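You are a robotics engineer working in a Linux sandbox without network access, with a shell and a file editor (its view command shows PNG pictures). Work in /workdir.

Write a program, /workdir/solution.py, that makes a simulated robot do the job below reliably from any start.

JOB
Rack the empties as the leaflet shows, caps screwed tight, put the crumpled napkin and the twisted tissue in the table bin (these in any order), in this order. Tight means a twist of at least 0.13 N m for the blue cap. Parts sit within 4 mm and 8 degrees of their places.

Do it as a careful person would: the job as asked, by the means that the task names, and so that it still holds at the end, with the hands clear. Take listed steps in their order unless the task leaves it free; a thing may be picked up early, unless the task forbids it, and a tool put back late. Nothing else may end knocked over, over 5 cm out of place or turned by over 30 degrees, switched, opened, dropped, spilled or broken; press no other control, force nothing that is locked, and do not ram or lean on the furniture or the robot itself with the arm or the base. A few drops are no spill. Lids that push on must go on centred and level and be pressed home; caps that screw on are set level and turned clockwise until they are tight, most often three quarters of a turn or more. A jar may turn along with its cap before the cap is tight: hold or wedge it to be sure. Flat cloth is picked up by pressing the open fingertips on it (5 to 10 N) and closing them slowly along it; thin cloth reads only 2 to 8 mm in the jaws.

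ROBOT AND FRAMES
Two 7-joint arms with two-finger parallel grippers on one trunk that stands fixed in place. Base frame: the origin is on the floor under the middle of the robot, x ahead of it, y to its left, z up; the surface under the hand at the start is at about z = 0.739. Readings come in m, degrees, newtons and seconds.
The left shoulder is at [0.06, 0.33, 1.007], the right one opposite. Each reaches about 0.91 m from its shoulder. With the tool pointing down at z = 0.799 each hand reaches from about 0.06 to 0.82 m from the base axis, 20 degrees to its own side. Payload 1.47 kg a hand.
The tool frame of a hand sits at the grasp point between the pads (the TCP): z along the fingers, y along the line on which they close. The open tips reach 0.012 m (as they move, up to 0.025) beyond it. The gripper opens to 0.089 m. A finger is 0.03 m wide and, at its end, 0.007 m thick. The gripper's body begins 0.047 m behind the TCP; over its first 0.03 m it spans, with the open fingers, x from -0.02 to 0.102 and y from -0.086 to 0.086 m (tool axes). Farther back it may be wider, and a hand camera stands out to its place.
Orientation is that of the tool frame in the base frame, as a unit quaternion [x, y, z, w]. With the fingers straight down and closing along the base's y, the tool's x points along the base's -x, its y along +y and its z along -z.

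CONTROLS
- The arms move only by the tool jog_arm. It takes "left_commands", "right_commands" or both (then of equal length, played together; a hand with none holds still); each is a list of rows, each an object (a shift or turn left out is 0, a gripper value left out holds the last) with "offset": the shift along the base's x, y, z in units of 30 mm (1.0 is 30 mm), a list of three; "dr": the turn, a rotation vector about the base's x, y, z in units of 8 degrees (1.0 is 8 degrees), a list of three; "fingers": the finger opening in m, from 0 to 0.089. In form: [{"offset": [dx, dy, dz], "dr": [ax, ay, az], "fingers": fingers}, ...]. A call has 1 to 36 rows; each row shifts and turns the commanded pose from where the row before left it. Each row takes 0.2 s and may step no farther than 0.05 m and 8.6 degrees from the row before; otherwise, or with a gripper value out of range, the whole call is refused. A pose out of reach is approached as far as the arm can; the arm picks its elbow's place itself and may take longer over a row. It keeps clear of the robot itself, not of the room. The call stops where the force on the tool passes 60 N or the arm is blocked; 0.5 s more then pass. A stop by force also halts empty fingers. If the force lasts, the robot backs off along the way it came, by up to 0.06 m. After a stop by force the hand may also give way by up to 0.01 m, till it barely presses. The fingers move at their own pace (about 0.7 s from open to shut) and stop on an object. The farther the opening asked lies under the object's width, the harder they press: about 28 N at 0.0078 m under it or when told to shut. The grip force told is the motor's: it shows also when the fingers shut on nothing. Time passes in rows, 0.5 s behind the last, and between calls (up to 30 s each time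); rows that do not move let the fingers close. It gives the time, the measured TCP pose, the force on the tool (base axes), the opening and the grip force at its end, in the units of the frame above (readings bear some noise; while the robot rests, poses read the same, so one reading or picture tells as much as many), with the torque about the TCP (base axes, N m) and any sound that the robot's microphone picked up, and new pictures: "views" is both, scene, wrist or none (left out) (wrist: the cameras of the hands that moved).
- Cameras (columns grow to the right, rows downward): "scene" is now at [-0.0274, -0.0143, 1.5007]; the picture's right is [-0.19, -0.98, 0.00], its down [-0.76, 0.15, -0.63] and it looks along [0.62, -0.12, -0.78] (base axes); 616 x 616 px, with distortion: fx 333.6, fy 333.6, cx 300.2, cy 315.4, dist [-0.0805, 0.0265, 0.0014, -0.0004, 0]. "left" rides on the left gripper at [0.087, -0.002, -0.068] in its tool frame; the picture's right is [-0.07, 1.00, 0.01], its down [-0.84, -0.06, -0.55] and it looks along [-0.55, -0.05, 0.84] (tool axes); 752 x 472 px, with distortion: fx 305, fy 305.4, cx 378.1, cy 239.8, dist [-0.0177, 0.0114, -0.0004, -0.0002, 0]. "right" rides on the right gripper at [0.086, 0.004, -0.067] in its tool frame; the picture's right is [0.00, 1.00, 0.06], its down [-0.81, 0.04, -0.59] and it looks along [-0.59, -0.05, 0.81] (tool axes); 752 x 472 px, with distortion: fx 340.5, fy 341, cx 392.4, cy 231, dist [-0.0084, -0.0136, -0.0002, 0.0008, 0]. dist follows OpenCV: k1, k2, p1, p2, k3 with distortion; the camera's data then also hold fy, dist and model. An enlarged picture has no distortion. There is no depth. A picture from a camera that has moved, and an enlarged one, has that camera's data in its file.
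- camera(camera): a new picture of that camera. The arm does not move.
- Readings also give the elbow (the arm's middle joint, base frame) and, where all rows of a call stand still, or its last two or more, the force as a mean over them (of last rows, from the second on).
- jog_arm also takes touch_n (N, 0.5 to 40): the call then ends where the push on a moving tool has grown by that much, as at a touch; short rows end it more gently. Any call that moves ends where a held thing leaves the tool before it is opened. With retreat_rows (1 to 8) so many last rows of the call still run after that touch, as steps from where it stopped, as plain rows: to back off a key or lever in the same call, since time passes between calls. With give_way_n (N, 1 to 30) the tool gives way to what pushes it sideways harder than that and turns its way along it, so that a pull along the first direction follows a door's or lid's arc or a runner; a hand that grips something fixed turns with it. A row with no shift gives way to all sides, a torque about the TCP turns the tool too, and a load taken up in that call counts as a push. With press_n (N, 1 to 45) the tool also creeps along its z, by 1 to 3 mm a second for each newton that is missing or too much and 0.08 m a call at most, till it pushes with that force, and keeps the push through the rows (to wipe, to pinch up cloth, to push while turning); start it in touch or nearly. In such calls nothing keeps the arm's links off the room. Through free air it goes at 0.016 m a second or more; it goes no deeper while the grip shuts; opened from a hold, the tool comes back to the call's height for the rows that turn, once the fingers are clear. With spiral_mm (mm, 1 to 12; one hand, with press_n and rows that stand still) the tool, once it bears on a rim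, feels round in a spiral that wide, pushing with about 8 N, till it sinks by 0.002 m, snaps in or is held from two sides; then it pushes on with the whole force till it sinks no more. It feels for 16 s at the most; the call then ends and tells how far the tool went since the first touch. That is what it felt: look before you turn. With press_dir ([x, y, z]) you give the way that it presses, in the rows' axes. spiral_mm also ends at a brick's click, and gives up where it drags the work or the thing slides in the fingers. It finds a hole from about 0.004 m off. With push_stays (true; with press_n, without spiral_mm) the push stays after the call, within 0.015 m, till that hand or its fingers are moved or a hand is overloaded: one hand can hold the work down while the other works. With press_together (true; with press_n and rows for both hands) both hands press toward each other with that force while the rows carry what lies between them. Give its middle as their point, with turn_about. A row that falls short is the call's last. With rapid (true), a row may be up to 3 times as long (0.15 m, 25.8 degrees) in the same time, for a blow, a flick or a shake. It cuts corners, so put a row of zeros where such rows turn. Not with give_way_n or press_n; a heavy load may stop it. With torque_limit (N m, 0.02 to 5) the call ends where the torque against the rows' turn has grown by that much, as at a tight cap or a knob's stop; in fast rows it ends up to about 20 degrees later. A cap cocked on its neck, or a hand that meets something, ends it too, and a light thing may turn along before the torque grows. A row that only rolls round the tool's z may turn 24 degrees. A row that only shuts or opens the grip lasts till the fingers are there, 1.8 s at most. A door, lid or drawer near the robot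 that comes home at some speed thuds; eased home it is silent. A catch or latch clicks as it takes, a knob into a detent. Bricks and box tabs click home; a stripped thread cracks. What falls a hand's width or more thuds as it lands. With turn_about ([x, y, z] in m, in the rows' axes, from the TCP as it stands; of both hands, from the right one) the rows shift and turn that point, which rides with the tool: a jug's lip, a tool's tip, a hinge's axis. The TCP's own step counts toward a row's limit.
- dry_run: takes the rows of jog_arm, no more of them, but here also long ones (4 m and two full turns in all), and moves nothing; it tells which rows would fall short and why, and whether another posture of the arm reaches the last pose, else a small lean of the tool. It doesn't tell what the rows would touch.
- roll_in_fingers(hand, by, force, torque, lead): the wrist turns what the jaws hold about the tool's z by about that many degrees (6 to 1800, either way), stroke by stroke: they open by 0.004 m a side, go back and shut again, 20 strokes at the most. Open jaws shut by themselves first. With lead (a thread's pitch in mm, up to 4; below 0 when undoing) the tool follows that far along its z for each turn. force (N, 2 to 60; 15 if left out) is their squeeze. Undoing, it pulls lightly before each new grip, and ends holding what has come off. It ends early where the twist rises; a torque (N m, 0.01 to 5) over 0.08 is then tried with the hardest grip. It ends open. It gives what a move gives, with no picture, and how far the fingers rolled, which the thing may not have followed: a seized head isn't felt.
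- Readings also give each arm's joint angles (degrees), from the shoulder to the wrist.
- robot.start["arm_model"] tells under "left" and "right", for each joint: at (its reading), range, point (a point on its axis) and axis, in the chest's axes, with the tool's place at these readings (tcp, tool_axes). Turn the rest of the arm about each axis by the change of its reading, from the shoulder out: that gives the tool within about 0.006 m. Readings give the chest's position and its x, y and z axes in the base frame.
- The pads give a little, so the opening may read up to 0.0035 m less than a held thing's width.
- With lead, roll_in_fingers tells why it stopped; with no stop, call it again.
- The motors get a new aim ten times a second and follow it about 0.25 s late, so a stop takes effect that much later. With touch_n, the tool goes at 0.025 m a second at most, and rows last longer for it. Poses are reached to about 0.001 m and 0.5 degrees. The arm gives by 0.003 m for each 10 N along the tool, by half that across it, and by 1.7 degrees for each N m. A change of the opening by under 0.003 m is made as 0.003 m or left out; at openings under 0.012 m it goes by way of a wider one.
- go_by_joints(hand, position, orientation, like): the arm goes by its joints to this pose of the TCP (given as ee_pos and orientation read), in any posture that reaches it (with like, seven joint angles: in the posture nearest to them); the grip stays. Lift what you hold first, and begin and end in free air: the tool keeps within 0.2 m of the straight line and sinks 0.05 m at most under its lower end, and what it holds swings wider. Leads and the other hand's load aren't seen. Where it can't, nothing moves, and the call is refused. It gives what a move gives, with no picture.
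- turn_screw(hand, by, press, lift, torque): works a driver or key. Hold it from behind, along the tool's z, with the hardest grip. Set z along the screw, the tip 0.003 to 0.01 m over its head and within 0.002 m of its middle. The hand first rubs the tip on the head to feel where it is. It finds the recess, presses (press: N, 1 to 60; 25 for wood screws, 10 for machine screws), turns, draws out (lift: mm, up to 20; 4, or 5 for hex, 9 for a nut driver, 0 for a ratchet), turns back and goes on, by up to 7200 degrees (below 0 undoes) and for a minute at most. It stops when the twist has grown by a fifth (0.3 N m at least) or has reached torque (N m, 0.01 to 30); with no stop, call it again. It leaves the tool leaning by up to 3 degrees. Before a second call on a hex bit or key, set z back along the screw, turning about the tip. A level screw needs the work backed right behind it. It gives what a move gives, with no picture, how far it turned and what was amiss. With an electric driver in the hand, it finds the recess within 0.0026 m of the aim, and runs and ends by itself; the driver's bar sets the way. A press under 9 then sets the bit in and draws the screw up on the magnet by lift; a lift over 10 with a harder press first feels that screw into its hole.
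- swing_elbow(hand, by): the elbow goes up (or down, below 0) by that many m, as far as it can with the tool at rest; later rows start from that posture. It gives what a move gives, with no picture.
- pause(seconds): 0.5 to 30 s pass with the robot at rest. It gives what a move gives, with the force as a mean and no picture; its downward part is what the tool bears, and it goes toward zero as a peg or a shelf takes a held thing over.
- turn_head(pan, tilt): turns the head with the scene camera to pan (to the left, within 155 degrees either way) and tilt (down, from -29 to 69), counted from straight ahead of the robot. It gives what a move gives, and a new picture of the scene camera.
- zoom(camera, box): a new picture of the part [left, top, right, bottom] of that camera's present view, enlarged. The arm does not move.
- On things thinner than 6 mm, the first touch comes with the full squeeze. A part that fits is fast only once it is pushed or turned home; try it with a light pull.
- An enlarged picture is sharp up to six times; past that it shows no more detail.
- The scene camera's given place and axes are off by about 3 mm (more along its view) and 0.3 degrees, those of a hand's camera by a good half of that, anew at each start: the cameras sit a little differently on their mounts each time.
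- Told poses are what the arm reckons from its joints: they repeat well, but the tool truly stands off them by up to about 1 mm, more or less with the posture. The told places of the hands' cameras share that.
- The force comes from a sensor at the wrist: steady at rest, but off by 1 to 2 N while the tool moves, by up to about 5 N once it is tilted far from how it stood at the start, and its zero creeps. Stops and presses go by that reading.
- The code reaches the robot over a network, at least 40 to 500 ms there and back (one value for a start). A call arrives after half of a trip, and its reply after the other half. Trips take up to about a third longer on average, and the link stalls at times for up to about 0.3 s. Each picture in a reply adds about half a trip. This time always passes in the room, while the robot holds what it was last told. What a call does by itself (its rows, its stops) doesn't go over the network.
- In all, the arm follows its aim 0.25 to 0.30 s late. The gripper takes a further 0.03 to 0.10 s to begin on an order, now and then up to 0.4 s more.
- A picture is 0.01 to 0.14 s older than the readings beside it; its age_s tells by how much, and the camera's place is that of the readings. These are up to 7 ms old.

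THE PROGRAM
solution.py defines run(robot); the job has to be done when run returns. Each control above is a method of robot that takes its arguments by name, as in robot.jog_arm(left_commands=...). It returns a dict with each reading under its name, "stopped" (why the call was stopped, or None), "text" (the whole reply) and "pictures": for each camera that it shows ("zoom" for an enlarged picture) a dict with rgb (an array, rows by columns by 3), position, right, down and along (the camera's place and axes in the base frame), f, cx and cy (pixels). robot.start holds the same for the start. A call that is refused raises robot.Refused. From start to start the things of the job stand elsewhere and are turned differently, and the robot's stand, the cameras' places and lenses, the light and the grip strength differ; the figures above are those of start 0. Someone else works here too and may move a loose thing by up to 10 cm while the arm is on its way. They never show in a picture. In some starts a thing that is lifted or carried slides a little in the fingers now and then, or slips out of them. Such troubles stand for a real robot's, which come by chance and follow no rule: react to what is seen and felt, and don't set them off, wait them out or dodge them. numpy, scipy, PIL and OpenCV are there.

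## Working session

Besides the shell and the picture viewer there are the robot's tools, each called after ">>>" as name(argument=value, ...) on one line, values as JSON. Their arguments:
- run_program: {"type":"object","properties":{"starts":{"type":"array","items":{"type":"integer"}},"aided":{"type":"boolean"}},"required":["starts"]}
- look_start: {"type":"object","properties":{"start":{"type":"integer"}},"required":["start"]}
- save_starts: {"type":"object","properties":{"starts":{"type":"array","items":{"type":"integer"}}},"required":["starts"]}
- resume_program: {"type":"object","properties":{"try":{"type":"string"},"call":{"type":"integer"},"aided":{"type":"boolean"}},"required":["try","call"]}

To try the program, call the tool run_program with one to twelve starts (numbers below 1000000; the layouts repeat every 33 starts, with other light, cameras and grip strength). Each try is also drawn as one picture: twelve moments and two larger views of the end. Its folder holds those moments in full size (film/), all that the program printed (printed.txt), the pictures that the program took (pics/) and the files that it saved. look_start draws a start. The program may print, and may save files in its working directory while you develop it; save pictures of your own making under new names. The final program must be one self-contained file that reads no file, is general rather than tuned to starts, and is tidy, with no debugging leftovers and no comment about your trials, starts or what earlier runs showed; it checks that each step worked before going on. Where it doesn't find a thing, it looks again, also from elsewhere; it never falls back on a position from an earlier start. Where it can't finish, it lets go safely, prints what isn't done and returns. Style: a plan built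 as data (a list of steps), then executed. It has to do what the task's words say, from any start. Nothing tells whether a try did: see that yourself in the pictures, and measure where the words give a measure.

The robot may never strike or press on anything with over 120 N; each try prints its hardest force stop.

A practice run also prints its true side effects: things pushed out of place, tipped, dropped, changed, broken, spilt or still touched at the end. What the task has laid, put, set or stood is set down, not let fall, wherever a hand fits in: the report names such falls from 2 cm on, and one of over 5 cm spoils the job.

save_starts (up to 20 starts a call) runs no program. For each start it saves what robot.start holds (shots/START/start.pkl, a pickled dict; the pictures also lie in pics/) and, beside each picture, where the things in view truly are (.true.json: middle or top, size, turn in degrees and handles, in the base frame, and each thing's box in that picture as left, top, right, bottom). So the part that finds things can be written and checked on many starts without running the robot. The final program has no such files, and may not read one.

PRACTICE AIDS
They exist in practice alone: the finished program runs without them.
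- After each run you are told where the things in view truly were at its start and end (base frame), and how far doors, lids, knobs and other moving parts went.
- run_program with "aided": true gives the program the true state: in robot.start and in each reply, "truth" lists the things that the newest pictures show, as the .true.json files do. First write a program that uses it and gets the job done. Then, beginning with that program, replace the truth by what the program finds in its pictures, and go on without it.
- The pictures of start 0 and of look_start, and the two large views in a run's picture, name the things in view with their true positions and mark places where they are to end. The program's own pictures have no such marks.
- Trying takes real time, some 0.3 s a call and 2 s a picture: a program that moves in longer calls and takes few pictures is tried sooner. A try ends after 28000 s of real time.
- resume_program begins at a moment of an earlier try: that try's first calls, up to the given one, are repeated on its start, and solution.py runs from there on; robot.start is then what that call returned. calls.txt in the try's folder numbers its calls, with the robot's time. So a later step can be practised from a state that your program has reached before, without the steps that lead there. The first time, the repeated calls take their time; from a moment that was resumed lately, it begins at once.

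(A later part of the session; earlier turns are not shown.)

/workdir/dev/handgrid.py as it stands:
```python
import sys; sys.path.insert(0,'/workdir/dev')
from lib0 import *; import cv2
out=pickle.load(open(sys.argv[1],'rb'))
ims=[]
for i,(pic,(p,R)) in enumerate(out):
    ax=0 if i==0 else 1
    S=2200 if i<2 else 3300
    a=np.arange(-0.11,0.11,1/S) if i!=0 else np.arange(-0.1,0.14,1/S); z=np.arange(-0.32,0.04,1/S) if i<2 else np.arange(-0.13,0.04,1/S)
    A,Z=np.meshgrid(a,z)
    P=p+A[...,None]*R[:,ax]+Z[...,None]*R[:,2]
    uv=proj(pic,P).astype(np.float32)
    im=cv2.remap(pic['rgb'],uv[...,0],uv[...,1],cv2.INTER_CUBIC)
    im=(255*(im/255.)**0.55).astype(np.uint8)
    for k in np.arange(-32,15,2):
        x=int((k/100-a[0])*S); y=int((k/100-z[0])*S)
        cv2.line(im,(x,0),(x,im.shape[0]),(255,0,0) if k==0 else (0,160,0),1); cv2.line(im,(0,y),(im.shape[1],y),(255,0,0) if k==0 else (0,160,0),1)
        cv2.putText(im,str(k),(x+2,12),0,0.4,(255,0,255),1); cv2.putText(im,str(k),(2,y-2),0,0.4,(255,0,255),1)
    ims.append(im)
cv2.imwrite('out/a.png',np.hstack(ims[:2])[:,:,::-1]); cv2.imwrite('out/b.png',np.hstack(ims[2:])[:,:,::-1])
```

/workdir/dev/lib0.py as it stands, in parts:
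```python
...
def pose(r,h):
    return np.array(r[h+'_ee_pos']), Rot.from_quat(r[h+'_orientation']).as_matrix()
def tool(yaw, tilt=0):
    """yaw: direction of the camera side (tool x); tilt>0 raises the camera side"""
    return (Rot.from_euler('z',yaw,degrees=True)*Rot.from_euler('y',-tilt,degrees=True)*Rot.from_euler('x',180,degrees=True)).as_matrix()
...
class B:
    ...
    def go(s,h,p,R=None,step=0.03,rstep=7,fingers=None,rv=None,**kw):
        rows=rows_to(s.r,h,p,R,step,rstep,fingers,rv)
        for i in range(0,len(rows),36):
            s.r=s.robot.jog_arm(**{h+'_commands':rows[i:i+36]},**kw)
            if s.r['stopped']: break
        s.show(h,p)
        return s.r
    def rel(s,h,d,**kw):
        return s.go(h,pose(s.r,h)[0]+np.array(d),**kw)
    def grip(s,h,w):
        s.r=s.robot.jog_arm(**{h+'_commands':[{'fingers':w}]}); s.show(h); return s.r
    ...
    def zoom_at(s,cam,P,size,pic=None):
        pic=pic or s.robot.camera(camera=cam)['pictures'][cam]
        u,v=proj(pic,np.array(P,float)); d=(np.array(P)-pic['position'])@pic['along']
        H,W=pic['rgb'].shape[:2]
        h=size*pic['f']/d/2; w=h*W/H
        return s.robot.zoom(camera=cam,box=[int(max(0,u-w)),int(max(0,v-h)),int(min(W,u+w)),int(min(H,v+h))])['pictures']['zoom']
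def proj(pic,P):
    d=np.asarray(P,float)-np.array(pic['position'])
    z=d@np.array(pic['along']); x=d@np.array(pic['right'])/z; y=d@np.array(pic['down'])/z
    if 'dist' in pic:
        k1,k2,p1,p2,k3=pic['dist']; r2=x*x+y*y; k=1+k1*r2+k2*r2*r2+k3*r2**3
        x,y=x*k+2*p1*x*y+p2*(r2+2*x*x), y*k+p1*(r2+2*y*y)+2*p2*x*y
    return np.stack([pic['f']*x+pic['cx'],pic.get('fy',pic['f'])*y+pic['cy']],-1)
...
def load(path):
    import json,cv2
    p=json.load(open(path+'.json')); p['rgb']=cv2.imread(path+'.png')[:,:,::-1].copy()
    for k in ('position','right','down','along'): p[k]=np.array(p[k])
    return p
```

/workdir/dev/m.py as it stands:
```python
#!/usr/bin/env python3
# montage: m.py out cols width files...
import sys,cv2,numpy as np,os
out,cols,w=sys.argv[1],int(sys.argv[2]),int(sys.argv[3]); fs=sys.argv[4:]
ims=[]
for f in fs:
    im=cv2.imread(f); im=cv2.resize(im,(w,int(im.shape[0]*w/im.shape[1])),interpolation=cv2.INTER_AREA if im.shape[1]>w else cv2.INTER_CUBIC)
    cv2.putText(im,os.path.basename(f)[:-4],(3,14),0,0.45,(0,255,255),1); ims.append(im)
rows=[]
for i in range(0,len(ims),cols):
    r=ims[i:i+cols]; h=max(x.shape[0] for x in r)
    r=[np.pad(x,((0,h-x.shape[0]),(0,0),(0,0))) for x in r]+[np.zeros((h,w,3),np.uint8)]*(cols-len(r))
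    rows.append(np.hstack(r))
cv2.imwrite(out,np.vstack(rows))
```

>>> run_program(starts=[0])

```text
start 0: the program ran to its end; ended at 17 s after 15 calls; force stops 0; side effects: none; picture: runs/004_start0/film.png
truly, at the start (base frame, m): drained bottle middle [0.659, -0.593, 0.826], turned -93.0 degrees; drained bottle middle [0.528, -0.457, 0.765], turned 178.0 degrees; drained can middle [0.439, -0.288, 0.807], turned -79.0 degrees; used tumbler middle [0.643, 0.282, 0.784], turned 72.0 degrees; used tumbler middle [0.659, -0.391, 0.784], turned 79.0 degrees; paper cup middle [0.818, 0.302, 0.776], turned 97.0 degrees; blue cap middle [0.513, -0.587, 0.747], turned 82.0 degrees; blue cap middle [0.474, -0.07, 0.747], turned -14.0 degrees; crumpled napkin middle [0.488, 0.242, 0.753]; twisted tissue middle [0.511, 0.12, 0.751]; table bin middle [0.687, 0.074, 0.803], turned 106.0 degrees; clearing caddy middle [0.649, -0.161, 0.759], turned -89.0 degrees
truly, at the end (base frame, m): drained bottle middle [0.659, -0.593, 0.826], turned -93.0 degrees; drained bottle middle [0.528, -0.457, 0.765], turned 178.0 degrees; drained can middle [0.439, -0.288, 0.807], turned -79.0 degrees; used tumbler middle [0.643, 0.282, 0.784], turned 72.0 degrees; used tumbler middle [0.659, -0.391, 0.784], turned 79.0 degrees; paper cup middle [0.818, 0.302, 0.776], turned 97.0 degrees; blue cap middle [0.513, -0.587, 0.747], turned 82.0 degrees; blue cap middle [0.474, -0.07, 0.747], turned -14.0 degrees; crumpled napkin middle [0.488, 0.242, 0.753]; twisted tissue middle [0.511, 0.12, 0.751]
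r 2.0 [0.3296, -0.4005, 1.2198] err [-0.4 -0.5 -0.2] F [-0.1, -0.4, -0.4] T [0.05, -0.02, 0.0] w 0.0887 0.0 q [-51, -33, 20, 101, 11, 110, 120] 
     right joints allow a turn about the tool's z of: [120.0, -360.0]
l 3.6 [0.3997, 0.1502, 1.2002] err [-0.3  0.2  0.2] F [0.1, 0.4, -0.4] T [-0.06, 0.0, 0.0] w 0.0887 0.1 q [32, -12, -3, 91, -1, 101, -152] 
     left joints allow a turn about the tool's z of: [20.0, -330.0]
l 6.9 [0.4509, 0.1497, 1.2596] err [ 0.9 -0.3 -0.4] F [0.4, 0.4, -0.3] T [-0.06, 0.05, 0.0] w 0.0887 0.0 q [26, 4, -1, 62, 0, 114, -65] 
     left joints allow a turn about the tool's z of: [110.0, -240.0]
l 9.6 [0.4507, 0.1498, 1.2596] err [-0.2  0.1  0. ] F [0.0, 0.3, 0.0] T [-0.04, 0.0, 0.01] w 0.0887 0.1 q [26, 4, -2, 61, 0, 114, -46] 
     left joints allow a turn about the tool's z of: [130.0, -220.0]
l 12.9 [0.4507, 0.1499, 1.2596] err [-0.2  0.2  0. ] F [-0.2, 0.2, -0.1] T [-0.04, -0.01, 0.0] w 0.0887 0.1 q [28, 4, -4, 61, 0, 114, 43] 
     left joints allow a turn about the tool's z of: [220.0, -130.0]
l 13.7 [0.4507, 0.15, 1.2596] err None F [-0.2, 0.3, -0.1] T [-0.05, -0.02, 0.01] w 0.0887 0.1 q [28, 4, -4, 61, 0, 114, 43] 
     left joints allow a turn about the tool's z of: [220.0, -130.0]
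l 15.0 [0.4508, 0.15, 1.2596] err None F [-0.1, 0.3, -0.1] T [-0.05, 0.0, 0.01] w 0.066 0.0 q [28, 4, -4, 61, 0, 114, 43] 
     left joints allow a turn about the tool's z of: [220.0, -130.0]
l 16.1 [0.4508, 0.15, 1.2596] err None F [-0.2, 0.3, -0.1] T [-0.05, -0.02, 0.01] w 0.04 0.1 q [28, 4, -4, 61, 0, 114, 43] 
     left joints allow a turn about the tool's z of: [220.0, -130.0]
l 17.3 [0.4507, 0.15, 1.2596] err None F [-0.2, 0.2, -0.1] T [-0.03, -0.02, 0.0] w 0.0 23.0 q [28, 4, -4, 61, 0, 114, 43] 
     left joints allow a turn about the tool's z of: [220.0, -130.0]
```

```bash
cd /workdir; python3 dev/handgrid.py runs/004_start0/hand.pkl
```

```text
(no output)
```

View /workdir/out/a.png

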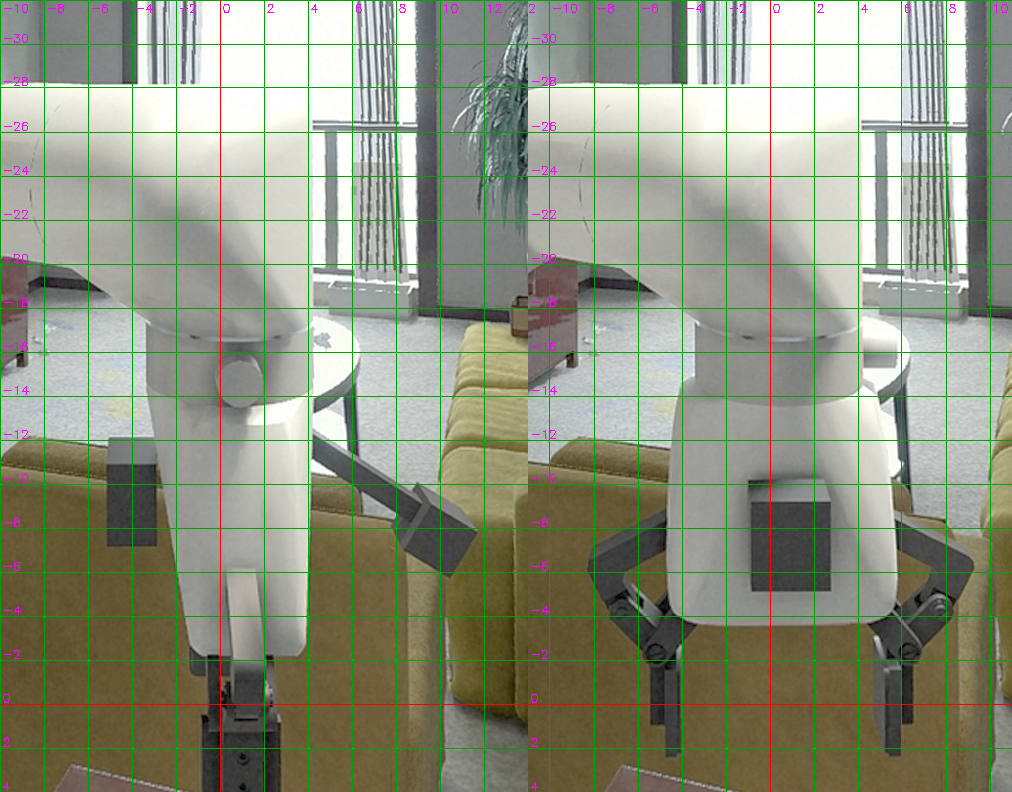

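View /workdir/out/b.png

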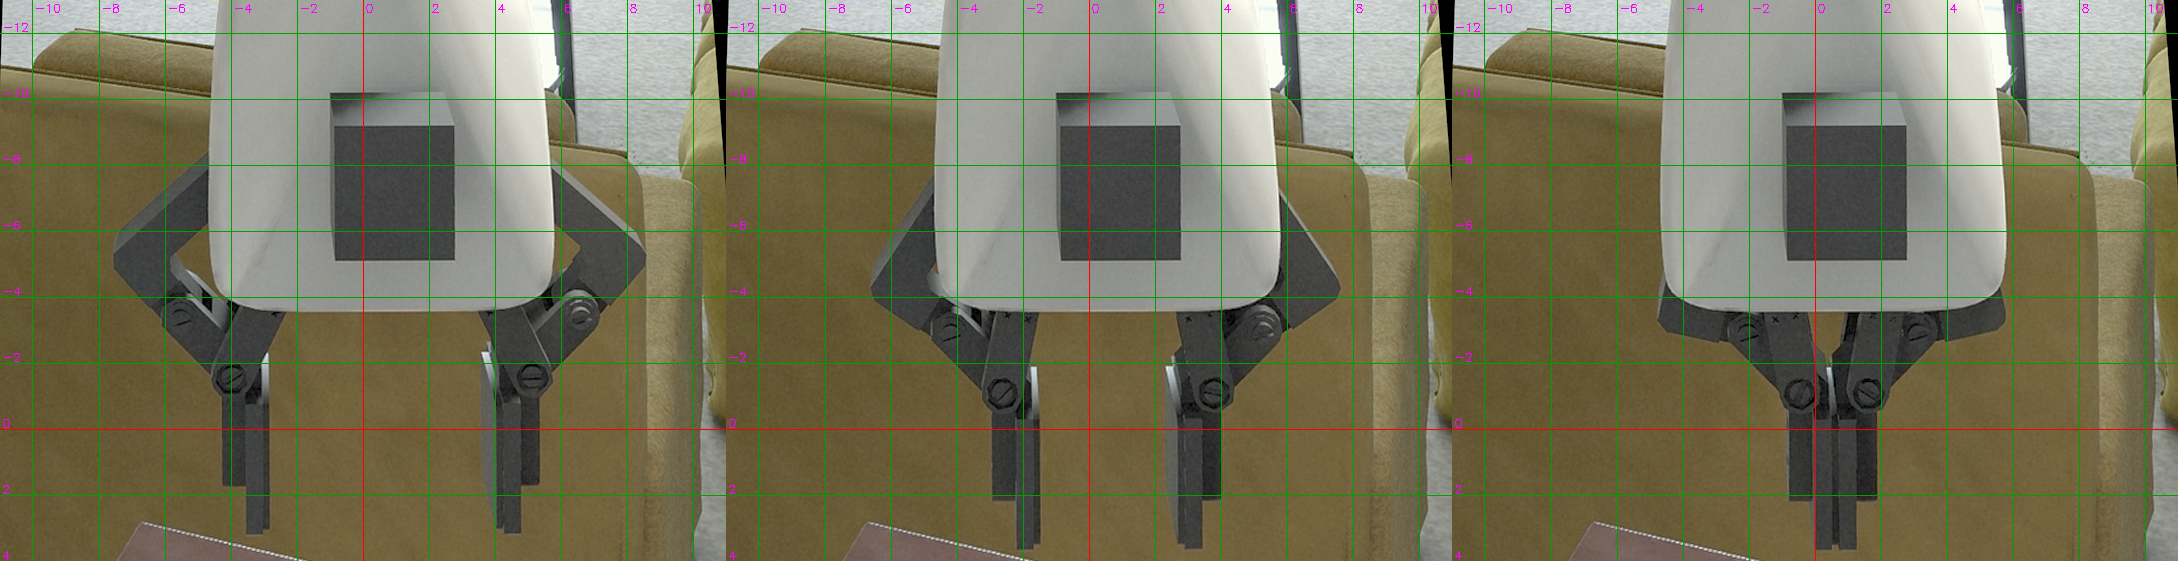

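```bash
cd /workdir; cat > dev/objgrid.py <<'EOF'
import sys; sys.path.insert(0,'/workdir/dev')
from lib0 import *; import cv2, json
T=json.load(open('shots/0/pics/000_scene.true.json'))['things']
def grid(pic,o,ea,eb,a,z,S,gam=0.7):
    a=np.arange(*a,1/S); z=np.arange(z[1],z[0],-1/S)
    A,Z=np.meshgrid(a,z)
    uv=proj(pic,o+A[...,None]*ea+Z[...,None]*eb).astype(np.float32)
    im=cv2.remap(pic['rgb'],uv[...,0],uv[...,1],cv2.INTER_CUBIC)
    im=(255*(im/255.)**gam).astype(np.uint8); g=im.copy()
    for k in np.arange(-20,22,1):
        x=int((k/100-a[0])*S); y=int((z[0]-k/100)*S)
        cv2.line(g,(x,0),(x,im.shape[0]),(255,0,0) if k==0 else (0,200,0),1); cv2.line(g,(0,y),(im.shape[1],y),(255,0,0) if k==0 else (0,200,0),1)
    im=cv2.addWeighted(im,0.7,g,0.3,0)
    for k in np.arange(-20,22,1):
        x=int((k/100-a[0])*S); y=int((z[0]-k/100)*S)
        cv2.putText(im,str(k),(x+2,12),0,0.4,(255,255,0),1); cv2.putText(im,str(k),(2,y-2),0,0.4,(255,255,0),1)
    return im
ims=[]
for i in (1,0,2,3,5):
    t=T[i]; pic=load(f'runs/003_start0/pics/{7+i:03d}_zoom')
    c=np.array(t['centre']); v=c-pic['position']
    if i==1:
        a=np.radians(t['yaw']-90); eb=np.array([np.cos(a),np.sin(a),-0.035]); ea=np.cross(v,eb); o=c-eb*0.0865
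    else:
        eb=np.array([0,0,1.]); ea=np.cross(v,eb); o=np.array([c[0],c[1],0.739])
    ea/=np.linalg.norm(ea)
    ims.append(grid(pic,o,ea,eb,(-0.04,0.04),(-0.035,0.195),4500))
cv2.imwrite('out/a.png',np.hstack(ims)[:,:,::-1])
t=T[11]; pic=load('runs/003_start0/pics/018_zoom'); a=np.radians(t['yaw'])
cv2.imwrite('out/b.png',grid(pic,np.array([*t['centre'][:2],0.7795]),np.array([np.cos(a),np.sin(a),0]),np.array([-np.sin(a),np.cos(a),0]),(-0.15,0.15),(-0.11,0.11),4000,1)[:,:,::-1])
EOF
python3 dev/objgrid.py
```

```text
(no output)
```

View /workdir/out/a.png

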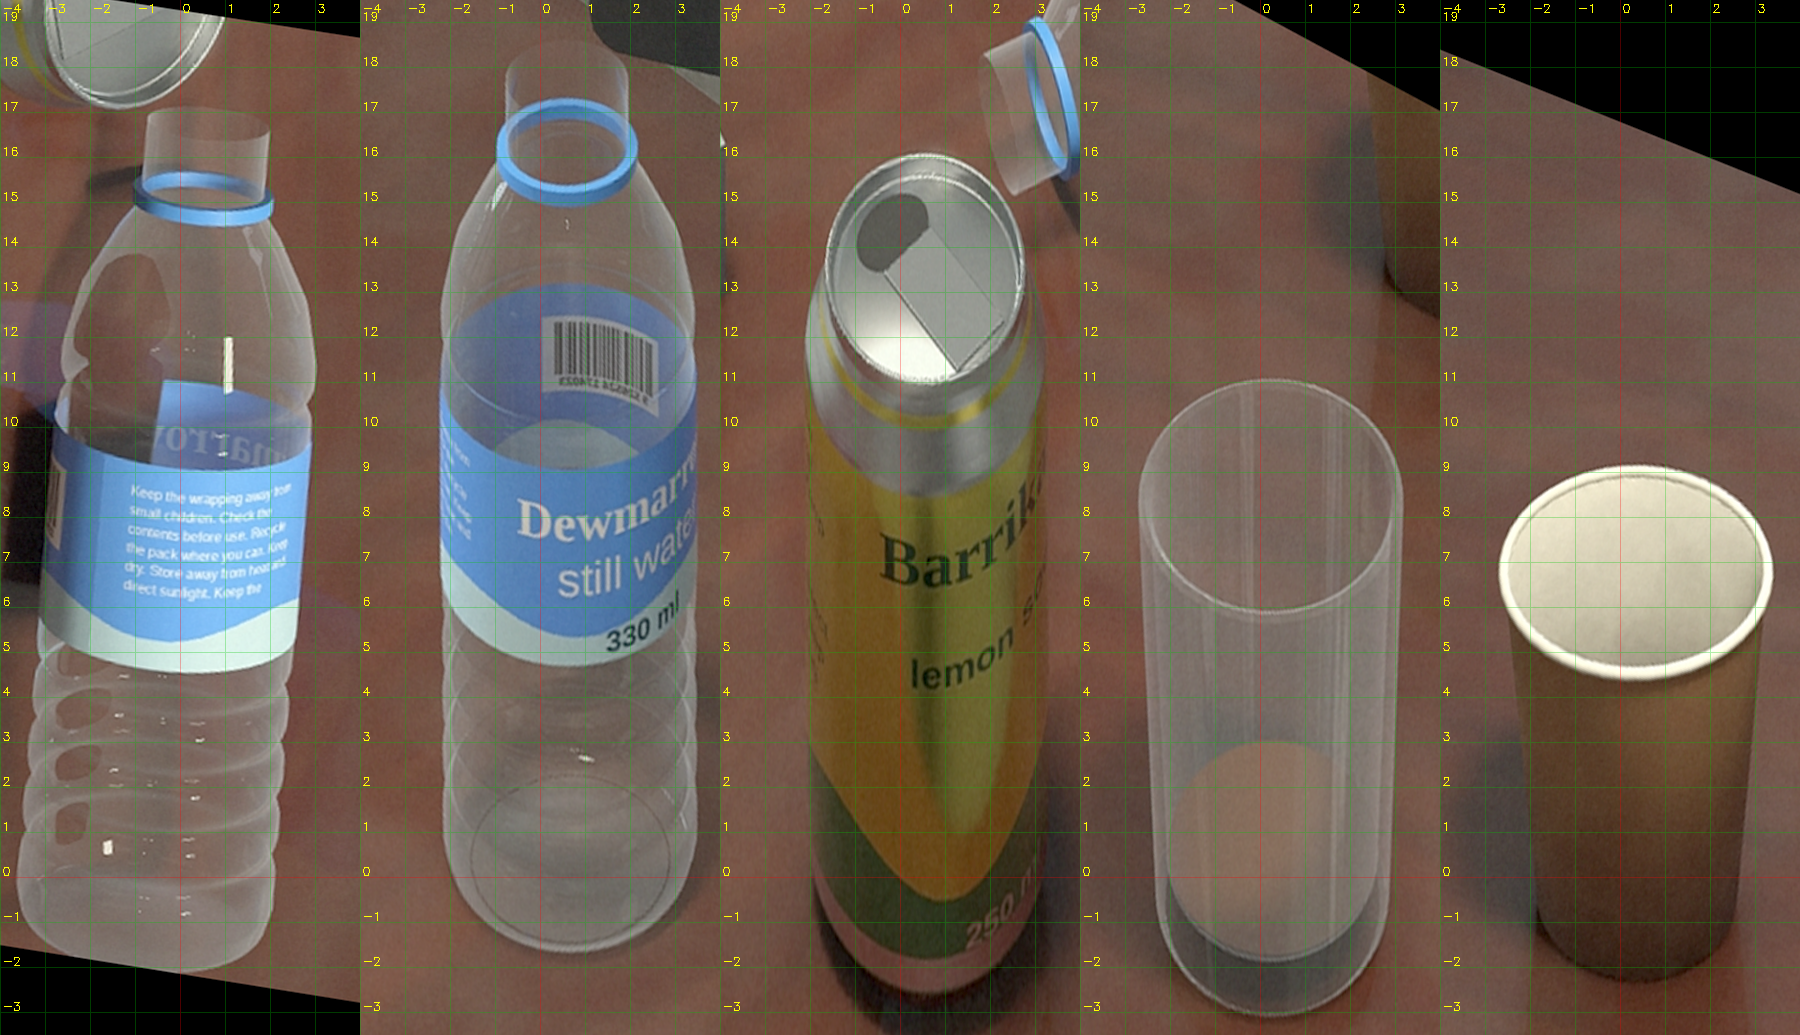

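View /workdir/out/b.png

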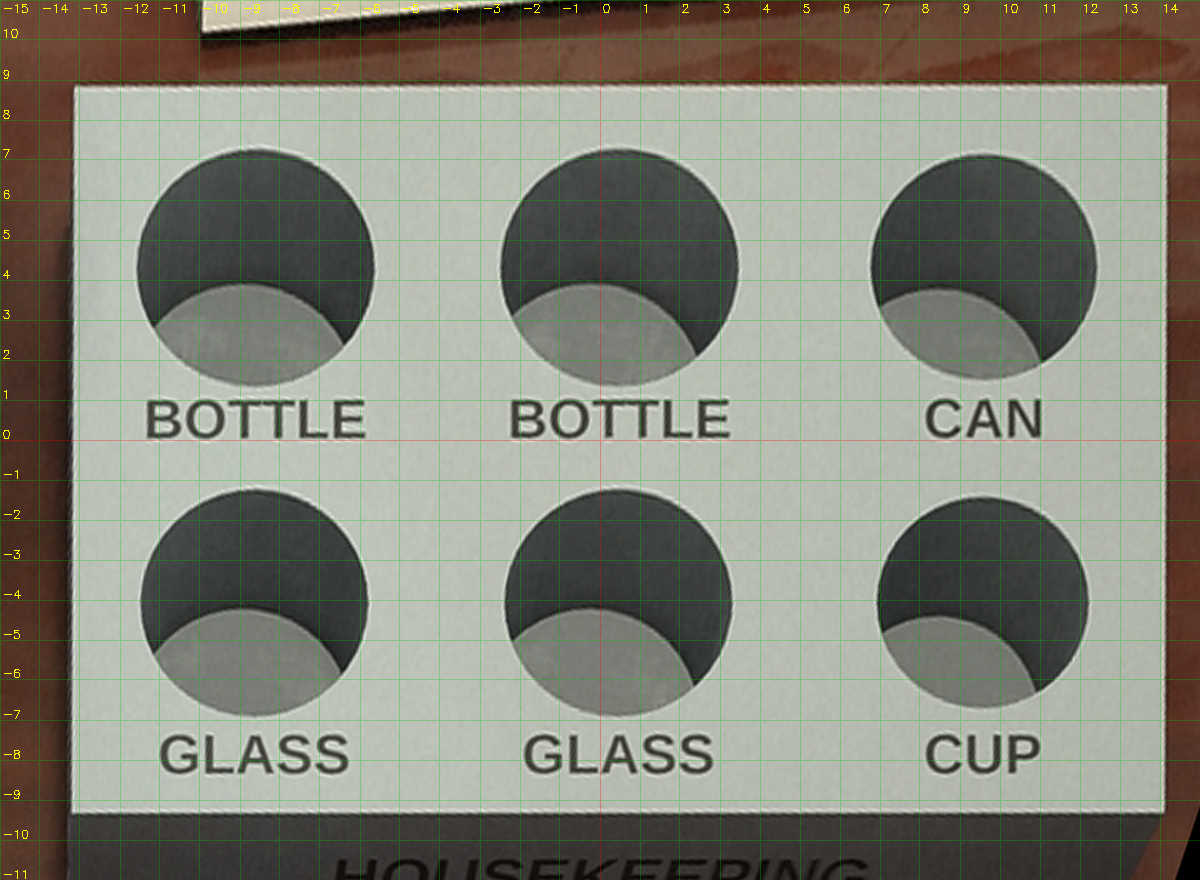

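```bash
cd /workdir
cat > solution.py <<'EOF'
import sys; sys.path.insert(0,'/workdir/dev')
from lib0 import *
def run(robot):
    b=B(robot); h='right'; Z=0.7392
    b.go('left',[0.33,0.40,1.22],tool(180))
    c=np.array([0.649,-0.161]); a=np.radians(-89); U=np.array([np.cos(a),np.sin(a)]); V=np.array([-np.sin(a),np.cos(a)])
    H=c+1.007*(0*U+0.045*V)
    b.go(h,[0.55,-0.42,1.05],tool(90))
    b.go(h,[0.659,-0.593,0.98],tool(60),fingers=0.05,views='wrist')
    b.go(h,[0.659,-0.593,Z+0.173+0.011],touch_n=5)
    b.grip(h,0.024)
    b.rel(h,[0,0,0.11],views='wrist')
    b.go(h,[*H,Z+0.173+0.011+0.11],views='both')
    b.go(h,[*H,Z+0.173+0.011+0.045])
    b.go(h,[*H,Z+0.173+0.011-0.005],touch_n=4,step=0.003,views='both')
    b.grip(h,0.05)
    b.rel(h,[0,0,0.06],views='wrist')
    b.go(h,[0.474,-0.07,1.0],tool(30))
    b.go(h,[0.474,-0.07,0.82],views='wrist')
    b.go(h,[0.474,-0.07,Z+0.0245+0.003],touch_n=4)
    b.grip(h,0.02)
    b.rel(h,[0,0,0.23],views='wrist')
    b.go(h,[*H,0.99],tool(120),views='wrist')
EOF
```

```text
(no output)
```

>>> run_program(starts=[0], aided=true)

```text
start 0: the program ran to its end; ended at 29 s after 20 calls; force stops 0; side effects: none; picture: runs/005_start0/film.png
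truly, at the start (base frame, m): drained bottle middle [0.659, -0.593, 0.826], turned -93.0 degrees; drained bottle middle [0.528, -0.457, 0.765], turned 178.0 degrees; drained can middle [0.439, -0.288, 0.807], turned -79.0 degrees; used tumbler middle [0.643, 0.282, 0.784], turned 72.0 degrees; used tumbler middle [0.659, -0.391, 0.784], turned 79.0 degrees; paper cup middle [0.818, 0.302, 0.776], turned 97.0 degrees; blue cap middle [0.513, -0.587, 0.747], turned 82.0 degrees; blue cap middle [0.474, -0.07, 0.747], turned -14.0 degrees; crumpled napkin middle [0.488, 0.242, 0.753]; twisted tissue middle [0.511, 0.12, 0.751]; table bin middle [0.687, 0.074, 0.803], turned 106.0 degrees; clearing caddy middle [0.649, -0.161, 0.759], turned -89.0 degrees
truly, at the end (base frame, m): drained bottle middle [0.659, -0.593, 0.826], turned -93.0 degrees; drained bottle middle [0.528, -0.457, 0.765], turned 178.0 degrees; drained can middle [0.439, -0.288, 0.807], turned -79.0 degrees; used tumbler middle [0.643, 0.282, 0.784], turned 72.0 degrees; used tumbler middle [0.659, -0.391, 0.784], turned 79.0 degrees; paper cup middle [0.818, 0.302, 0.776], turned 97.0 degrees; blue cap middle [0.513, -0.587, 0.747], turned 82.0 degrees; blue cap middle [0.474, -0.07, 0.747], turned -14.0 degrees; crumpled napkin middle [0.488, 0.242, 0.753]; twisted tissue middle [0.511, 0.12, 0.751]; clearing caddy middle [0.649, -0.161, 0.759], turned -89.0 degrees
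2, -95, 43, 91, 86, 140, 176] 
     right joints allow a turn about the tool's z of: [0.0, -360.0]
r 23.0 [0.5453, -0.379, 1.0274] err [  0.1   0.  -50.4] F [0.0, -0.1, 0.0] T [0.02, 0.01, -0.01] w 0.05 0.0 q [-143, -93, 43, 90, 86, 140, 176] 
     right hand out of reach, approached as far as the arm can: row 1 (row 1: joint 7 at its end (1 is at the shoulder); short by 0.012 m and 1.0 degrees) | right joints allow a turn about the tool's z of: [0.0, -360.0]
r 23.9 [0.5452, -0.3792, 1.0282] err [  71.2 -309.2   28.2] F [0.1, 0.1, 0.1] T [-0.01, 0.01, -0.01] w 0.05 0.0 q [-143, -93, 43, 90, 86, 140, 176] 
     right hand out of reach, approached as far as the arm can: row 1 (row 1: joint 7 at its end (1 is at the shoulder); short by 0.021 m and 7.0 degrees) | right joints allow a turn about the tool's z of: [0.0, -360.0]
r 24.7 [0.5425, -0.3707, 1.0211] err [  68.5 -300.7  201.1] F [0.3, 0.2, 0.0] T [-0.01, 0.04, -0.01] w 0.05 0.1 q [-143, -96, 40, 91, 88, 142, 175] 
     right hand out of reach, approached as far as the arm can: row 1 (row 1: joint 7 at its end (1 is at the shoulder); short by 0.018 m and 0.0 degrees) | right joints allow a turn about the tool's z of: [0.0, -350.0]
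r 25.8 [0.5392, -0.3627, 1.0132] err [  65.2 -292.7  246.5] F [0.1, 0.1, 0.2] T [-0.01, 0.02, 0.0] w 0.05 0.1 q [-142, -98, 40, 93, 88, 142, 175] 
     right hand out of reach, approached as far as the arm can: row 1 (row 1: joint 7 at its end (1 is at the shoulder); short by 0.017 m and 0.0 degrees) | right joints allow a turn about the tool's z of: [0.0, -350.0]
r 27.0 [0.5391, -0.3626, 1.0133] err None F [0.1, 0.1, 0.2] T [-0.01, 0.0, 0.0] w 0.02 0.1 q [-142, -98, 40, 93, 88, 142, 175] 
     right joints allow a turn about the tool's z of: [0.0, -350.0]
r 28.2 [0.5382, -0.3624, 1.0699] err [  -0.9    0.2 -173.4] F [0.2, 0.0, 0.0] T [0.0, 0.02, -0.01] w 0.02 0.0 q [-151, -93, 30, 84, 94, 152, 176] 
     right hand out of reach, approached as far as the arm can: row 3 (row 3: joint 7 at its end (1 is at the shoulder); short by 0.03 m and 0.0 degrees) | right joints allow a turn about the tool's z of: [0.0, -320.0]
r 29.0 [0.5383, -0.3618, 1.0698] err [-156.  -201.6   79.8] F [-0.1, 0.2, 0.1] T [-0.02, -0.01, 0.0] w 0.02 0.1 q [-148, -92, 33, 84, 90, 149, 176] 
     right hand out of reach, approached as far as the arm can: row 1 (row 1: joint 7 at its end (1 is at the shoulder); short by 0.029 m and 1.0 degrees) | right joints allow a turn about the tool's z of: [0.0, -350.0]
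```

```bash
cd /workdir; cat >> dev/lib0.py <<'EOF'

SH={'left':np.array([0.06,0.33,1.007]),'right':np.array([0.06,-0.33,1.007])}
def ik(h,p,R):
    S=SH[h]; z=R[:,2]; p=np.array(p,float)
    f=p-S; f[2]=0; f/=np.linalg.norm(f)
    L1,L2=0.2977,0.3512
    for _ in range(12):
        n=f-z*(f@z); n/=np.linalg.norm(n)
        W=p-0.247*z-0.076*n; d=W-S; az=np.arctan2(d[1],d[0]); r=np.hypot(d[0],d[1]); D=np.linalg.norm(d); Dc=min(D,L1+L2-1e-4)
        a=np.arctan2(r,d[2]); a1=a-np.arccos((L1**2+Dc**2-L2**2)/(2*L1*Dc)); a2=a+np.arccos((L2**2+Dc**2-L1**2)/(2*L2*Dc))
        fa=a2+np.radians(12.75); e=np.array([np.cos(az),np.sin(az),0]); f=e*np.sin(fa)+np.array([0,0,np.cos(fa)])
    j2=np.degrees(a1)-10.16; j4=np.degrees(fa)-j2; j6=np.degrees(np.arccos(f@z))
    a4=np.array([-e[1],e[0],0]); a6=np.cross(f,z); j5=np.degrees(np.arctan2(np.cross(a4,a6)@f,a4@a6))
    j7=np.degrees(np.arctan2(np.cross(n,R[:,0])@z,n@R[:,0]))
    m=1 if h=='right' else -1
    return np.array([m*np.degrees(az),j2,0,j4,m*j5,j6,m*j7]),D
def yt(R):
    yaw=np.degrees(np.arctan2(R[0,1],-R[1,1])); x=R[:,0]
    return yaw,np.degrees(np.arctan2(x[2],x[0]*np.cos(np.radians(yaw))+x[1]*np.sin(np.radians(yaw))))
def mv(s,h,p,yaw=None,tilt=None,step=0.03,rstep=7,fingers=None,quiet=False,**kw):
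    p0,R0=pose(s.r,h); y0,t0=yt(R0); p=np.array(p,float)
    yaw=y0 if yaw is None else yaw; tilt=t0 if tilt is None else tilt
    q,D=ik(h,p,tool(yaw,tilt)); m=-1 if h=='right' else 1
    dy=(yaw-y0+180)%360-180; dy+=360*round((m*(q[6]-s.r[h+'_joint angles'][6])-dy)/360)
    n=int(max(1,np.ceil(np.linalg.norm(p-p0)/step),np.ceil(np.hypot(dy,tilt-t0)/rstep)))
    rows=[];Rp=R0
    for i in range(1,n+1):
        R=tool(y0+dy*i/n,t0+(tilt-t0)*i/n)
        row={'offset':((p-p0)/n/0.03).tolist(),'dr':(Rot.from_matrix(R@Rp.T).as_rotvec(degrees=True)/8).tolist()}; Rp=R
        if fingers is not None: row['fingers']=fingers
        rows.append(row)
    for i in range(0,n,36):
        s.r=s.robot.jog_arm(**{h+'_commands':rows[i:i+36]},**kw)
        if s.r['stopped']: break
    if not quiet: s.show(h,p); 
    if not quiet and np.abs(q-s.r[h+'_joint angles']).max()>12: print('     model',np.round(q).astype(int).tolist(),round(D,3))
    return s.r
B.mv=mv
def show(s,h,p=None):
    r=s.r
    print(h[0],r['clock'],r[h+'_ee_pos'],'' if p is None else np.round((np.array(r[h+'_ee_pos'])-p)*1000,1),'F',r[h+'_ft_force'],'T',r[h+'_torque'],'w',r[h+'_grip_width'],r[h+'_finger_force'],'q',np.round(r[h+'_joint angles']).astype(int).tolist(),r['stopped'] or '')
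    extra=[l for l in r['text'].split('\n') if not l.startswith(('left_','right_','clock','chest','head')) and 'joints allow' not in l]
    if extra: print('    ',' | '.join(extra))
B.show=show
def tr(r,*names):
    for t in r.get('truth',[]):
        if any(n in t['name'] for n in names): print('      truth',t['name'],t.get('centre'),t.get('yaw'),t.get('tilt'),t.get('foot_top_z'))
EOF
python3 - <<'EOF'
import sys; sys.path.insert(0,'/workdir/dev')
from lib0 import *
print(ik('left',[0.4507, 0.15, 1.2596],tool(19)), yt(tool(19,20)))
print(ik('right',[0.4808, -0.405, 1.088],tool(180)))
EOF
cat > solution.py <<'EOF'
import sys; sys.path.insert(0,'/workdir/dev')
from lib0 import *
def run(robot):
    b=B(robot); h='right'; Z=0.7392
    b.mv('left',[0.33,0.40,1.22],-90)
    c=np.array([0.649,-0.161]); a=np.radians(-89); U=np.array([np.cos(a),np.sin(a)]); V=np.array([-np.sin(a),np.cos(a)])
    H=c+1.007*(0*U+0.045*V)
    b.mv(h,[0.55,-0.42,1.05],0)
    b.mv(h,[0.659,-0.593,0.98],0,fingers=0.05,views='wrist')
    b.mv(h,[0.659,-0.593,Z+0.173+0.011],touch_n=5)
    b.grip(h,0.024)
    b.rel(h,[0,0,0.11],views='wrist')
    b.mv(h,[*H,Z+0.173+0.011+0.11],views='both')
    b.mv(h,[*H,Z+0.173+0.011+0.045])
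    b.mv(h,[*H,Z+0.173+0.011-0.005],touch_n=4,step=0.003,views='both')
    b.grip(h,0.05)
    b.rel(h,[0,0,0.06],views='wrist'); tr(b.r,'bottle','caddy')
    b.mv(h,[0.474,-0.07,1.0],30)
    b.mv(h,[0.474,-0.07,0.82],views='wrist')
    b.mv(h,[0.474,-0.07,Z+0.0245+0.003],touch_n=4)
    b.grip(h,0.02)
    b.rel(h,[0,0,0.23],views='wrist')
    b.mv(h,[*H,0.99],120,views='wrist')
EOF
```

```text
(array([2.47360696e+01, 4.13561740e+00, 0.00000000e+00, 6.16631979e+01,
       6.05369830e-15, 1.14201185e+02, 4.37360696e+01]), np.float64(0.6124024525345624)) (np.float64(18.999999999999996), np.float64(20.0))
(array([-1.01058203e+01, -9.86335637e+00,  0.00000000e+00,  1.07663321e+02,
        6.84393566e-15,  8.22000358e+01,  1.69894180e+02]), np.float64(0.4807161952660618))
```

>>> run_program(starts=[0], aided=true)

```text
start 0: the program ran to its end; ended at 42 s after 17 calls; force stops 0; side effects: clr cap is still touched; picture: runs/006_start0/film.png
truly, at the start (base frame, m): drained bottle middle [0.659, -0.593, 0.826], turned -93.0 degrees; drained bottle middle [0.528, -0.457, 0.765], turned 178.0 degrees; drained can middle [0.439, -0.288, 0.807], turned -79.0 degrees; used tumbler middle [0.643, 0.282, 0.784], turned 72.0 degrees; used tumbler middle [0.659, -0.391, 0.784], turned 79.0 degrees; paper cup middle [0.818, 0.302, 0.776], turned 97.0 degrees; blue cap middle [0.513, -0.587, 0.747], turned 82.0 degrees; blue cap middle [0.474, -0.07, 0.747], turned -14.0 degrees; crumpled napkin middle [0.488, 0.242, 0.753]; twisted tissue middle [0.511, 0.12, 0.751]; table bin middle [0.687, 0.074, 0.803], turned 106.0 degrees; clearing caddy middle [0.649, -0.161, 0.759], turned -89.0 degrees
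truly, at the end (base frame, m): drained bottle middle [0.695, -0.16, 0.832], turned -93.0 degrees; drained bottle middle [0.528, -0.457, 0.765], turned 178.0 degrees; drained can middle [0.439, -0.288, 0.807], turned -79.0 degrees; used tumbler middle [0.643, 0.282, 0.784], turned 72.0 degrees; used tumbler middle [0.659, -0.391, 0.784], turned 79.0 degrees; paper cup middle [0.818, 0.302, 0.776], turned 97.0 degrees; blue cap middle [0.513, -0.587, 0.747], turned 82.0 degrees; blue cap middle [0.694, -0.159, 0.97], turned 76.0 degrees; crumpled napkin middle [0.488, 0.242, 0.753]; twisted tissue middle [0.511, 0.12, 0.751]; clearing caddy middle [0.649, -0.161, 0.759], turned -89.0 degrees; leaflet middle [0.899, -0.24, 0.862], turned -84.0 degrees; table bin middle [0.687, 0.074, 0.803], turned 106.0 degrees
.01, 0.0] w 0.026 3.9 q [-42, 44, 31, 67, -21, 75, -13] 
r 16.7 [0.6581, -0.5926, 1.0315] [-0.3  0.4 -1.4] F [-0.3, 0.1, -0.3] T [-0.01, -0.05, 0.0] w 0.026 3.7 q [-36, 46, 31, 43, -22, 95, -16] 
r 20.6 [0.694, -0.1611, 1.0339] [-0.3 -0.9  0.7] F [0.0, -0.2, 0.0] T [0.02, -0.01, 0.0] w 0.026 4.5 q [2, 48, 34, 40, -24, 96, 23] 
     model [15, 46, 0, 39, 0, 95, 15] 0.643
r 22.1 [0.6943, -0.16, 0.9673] [-0.   0.2 -0.9] F [0.1, 0.2, -0.2] T [-0.02, 0.01, 0.0] w 0.026 4.1 q [-5, 46, 37, 58, -26, 84, 26] 
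     model [15, 40, 0, 59, 0, 80, 15] 0.616
r 25.9 [0.6958, -0.1603, 0.9288] [ 1.5 -0.1 10.6] F [0.1, 0.5, 0.2] T [0.03, 0.01, 0.01] w 0.026 4.0 q [-6, 46, 37, 64, -26, 77, 27] stopped in row 16 (right hand): the force on the tool changed by as much as was asked; the commanded pose now lies on the row's line, as far along as the tool got
     stopped in row 16 (right hand): the force on the tool changed by as much as was asked; the commanded pose now lies on the row's line, as far along as the tool got
     model [15, 41, 0, 67, 0, 73, 15] 0.602
r 27.1 [0.6948, -0.1599, 0.9287]  F [0.0, 0.2, 0.1] T [-0.03, 0.01, 0.0] w 0.0495 0.1 q [-6, 46, 37, 65, -26, 77, 27] 
r 28.1 [0.6949, -0.1597, 0.9881] [ 0.1  0.2 -0.6] F [0.2, 0.1, -0.5] T [-0.01, 0.02, 0.0] w 0.0495 0.1 q [-3, 45, 36, 54, -24, 87, 25] 
      truth drained bottle [0.695, -0.16, 0.832] -93.0 0 [0.745, 0.919]
      truth drained bottle [0.528, -0.457, 0.765] 178.0 92 [0.728, 0.802]
      truth clearing caddy [0.649, -0.161, 0.759] -89.0 0 [0.739, 0.78]
r 30.5 [0.474, -0.0704, 1.0006] [ 0.  -0.4  0.6] F [0.0, 0.1, 0.2] T [-0.01, 0.01, 0.0] w 0.0495 0.0 q [-20, 4, 54, 108, -4, 69, 6] 
     model [32, 3, 0, 108, 0, 69, 2] 0.478
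r 32.6 [0.474, -0.07, 0.8201] [0.  0.  0.1] F [0.3, 0.0, 0.1] T [-0.01, 0.04, 0.0] w 0.0495 0.1 q [-13, 23, 46, 122, -23, 44, 19] 
     model [32, 16, 0, 123, 0, 41, 2] 0.417
r 35.4 [0.4737, -0.0701, 0.767] [-0.3 -0.1  0.3] F [-0.1, -0.4, 0.2] T [0.05, 0.0, 0.0] w 0.0495 0.0 q [-8, 29, 40, 123, -30, 38, 24] 
     model [32, 22, 0, 124, 0, 33, 2] 0.413
r 36.6 [0.4741, -0.0696, 0.767]  F [0.0, 0.0, 0.1] T [0.01, -0.01, 0.01] w 0.0325 28.0 q [-8, 30, 40, 123, -31, 38, 24] 
r 38.8 [0.4747, -0.0704, 0.9962] [ 0.6 -0.8 -0.8] F [0.2, -0.3, -0.2] T [0.03, 0.02, 0.0] w 0.0325 28.3 q [-21, 5, 54, 109, -4, 69, 5] 
r 42.0 [0.694, -0.1592, 0.9908] [-0.3  1.   0.8] F [0.2, 0.0, 0.3] T [0.0, 0.03, -0.01] w 0.0325 28.2 q [-8, 50, 50, 52, -36, 91, -91] 
     model [15, 41, 0, 55, 0, 84, -105] 0.624
```

```bash
cd /workdir; cat runs/006_start0/printed.txt | head -24; dev/m.py out/a.png 3 600 $(ls runs/006_start0/pics/*.png | tail -n +4)
```

```text
l 3.2 [0.3296, 0.4004, 1.22] [-0.4  0.4  0. ] F [-0.2, 0.2, 0.2] T [-0.03, -0.04, 0.0] w 0.0887 0.0 q [9, -31, -14, 101, -7, 109, -95] 
     model [-15, -30, 0, 102, 0, 108, -105] 0.503
r 9.0 [0.5511, -0.421, 1.049] [ 1.1 -1.  -1. ] F [0.1, 0.1, -0.1] T [-0.01, 0.02, 0.0] w 0.0887 0.1 q [-46, 5, 37, 99, -3, 78, -8] 
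     model [-10, 4, 0, 99, 0, 77, -10] 0.512
r 11.2 [0.6589, -0.5927, 0.9808] [-0.1  0.3  0.8] F [0.3, 0.2, 0.4] T [-0.02, 0.03, 0.0] w 0.05 0.1 q [-40, 44, 32, 57, -21, 85, -14] 
     model [-24, 40, 0, 58, 0, 82, -24] 0.62
r 14.2 [0.6584, -0.593, 0.9228] [-0.6  0.  -0.4] F [0.1, 0.0, 0.1] T [0.0, 0.01, 0.0] w 0.05 0.1 q [-42, 44, 31, 67, -21, 75, -13] 
     model [-24, 40, 0, 67, 0, 73, -23] 0.602
r 15.2 [0.6584, -0.593, 0.9229]  F [0.0, 0.1, 0.1] T [0.0, 0.01, 0.0] w 0.026 3.9 q [-42, 44, 31, 67, -21, 75, -13] 
r 16.7 [0.6581, -0.5926, 1.0315] [-0.3  0.4 -1.4] F [-0.3, 0.1, -0.3] T [-0.01, -0.05, 0.0] w 0.026 3.7 q [-36, 46, 31, 43, -22, 95, -16] 
r 20.6 [0.694, -0.1611, 1.0339] [-0.3 -0.9  0.7] F [0.0, -0.2, 0.0] T [0.02, -0.01, 0.0] w 0.026 4.5 q [2, 48, 34, 40, -24, 96, 23] 
     model [15, 46, 0, 39, 0, 95, 15] 0.643
r 22.1 [0.6943, -0.16, 0.9673] [-0.   0.2 -0.9] F [0.1, 0.2, -0.2] T [-0.02, 0.01, 0.0] w 0.026 4.1 q [-5, 46, 37, 58, -26, 84, 26] 
     model [15, 40, 0, 59, 0, 80, 15] 0.616
r 25.9 [0.6958, -0.1603, 0.9288] [ 1.5 -0.1 10.6] F [0.1, 0.5, 0.2] T [0.03, 0.01, 0.01] w 0.026 4.0 q [-6, 46, 37, 64, -26, 77, 27] stopped in row 16 (right hand): the force on the tool changed by as much as was asked; the commanded pose now lies on the row's line, as far along as the tool got
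     stopped in row 16 (right hand): the force on the tool changed by as much as was asked; the commanded pose now lies on the row's line, as far along as the tool got
     model [15, 41, 0, 67, 0, 73, 15] 0.602
r 27.1 [0.6948, -0.1599, 0.9287]  F [0.0, 0.2, 0.1] T [-0.03, 0.01, 0.0] w 0.0495 0.1 q [-6, 46, 37, 65, -26, 77, 27] 
r 28.1 [0.6949, -0.1597, 0.9881] [ 0.1  0.2 -0.6] F [0.2, 0.1, -0.5] T [-0.01, 0.02, 0.0] w 0.0495 0.1 q [-3, 45, 36, 54, -24, 87, 25] 
      truth drained bottle [0.695, -0.16, 0.832] -93.0 0 [0.745, 0.919]
      truth drained bottle [0.528, -0.457, 0.765] 178.0 92 [0.728, 0.802]
      truth clearing caddy [0.649, -0.161, 0.759] -89.0 0 [0.739, 0.78]
r 30.5 [0.474, -0.0704, 1.0006] [ 0.  -0.4  0.6] F [0.0, 0.1, 0.2] T [-0.01, 0.01, 0.0] w 0.0495 0.0 q [-20, 4, 54, 108, -4, 69, 6] 
     model [32, 3, 0, 108, 0, 69, 2] 0.478
```

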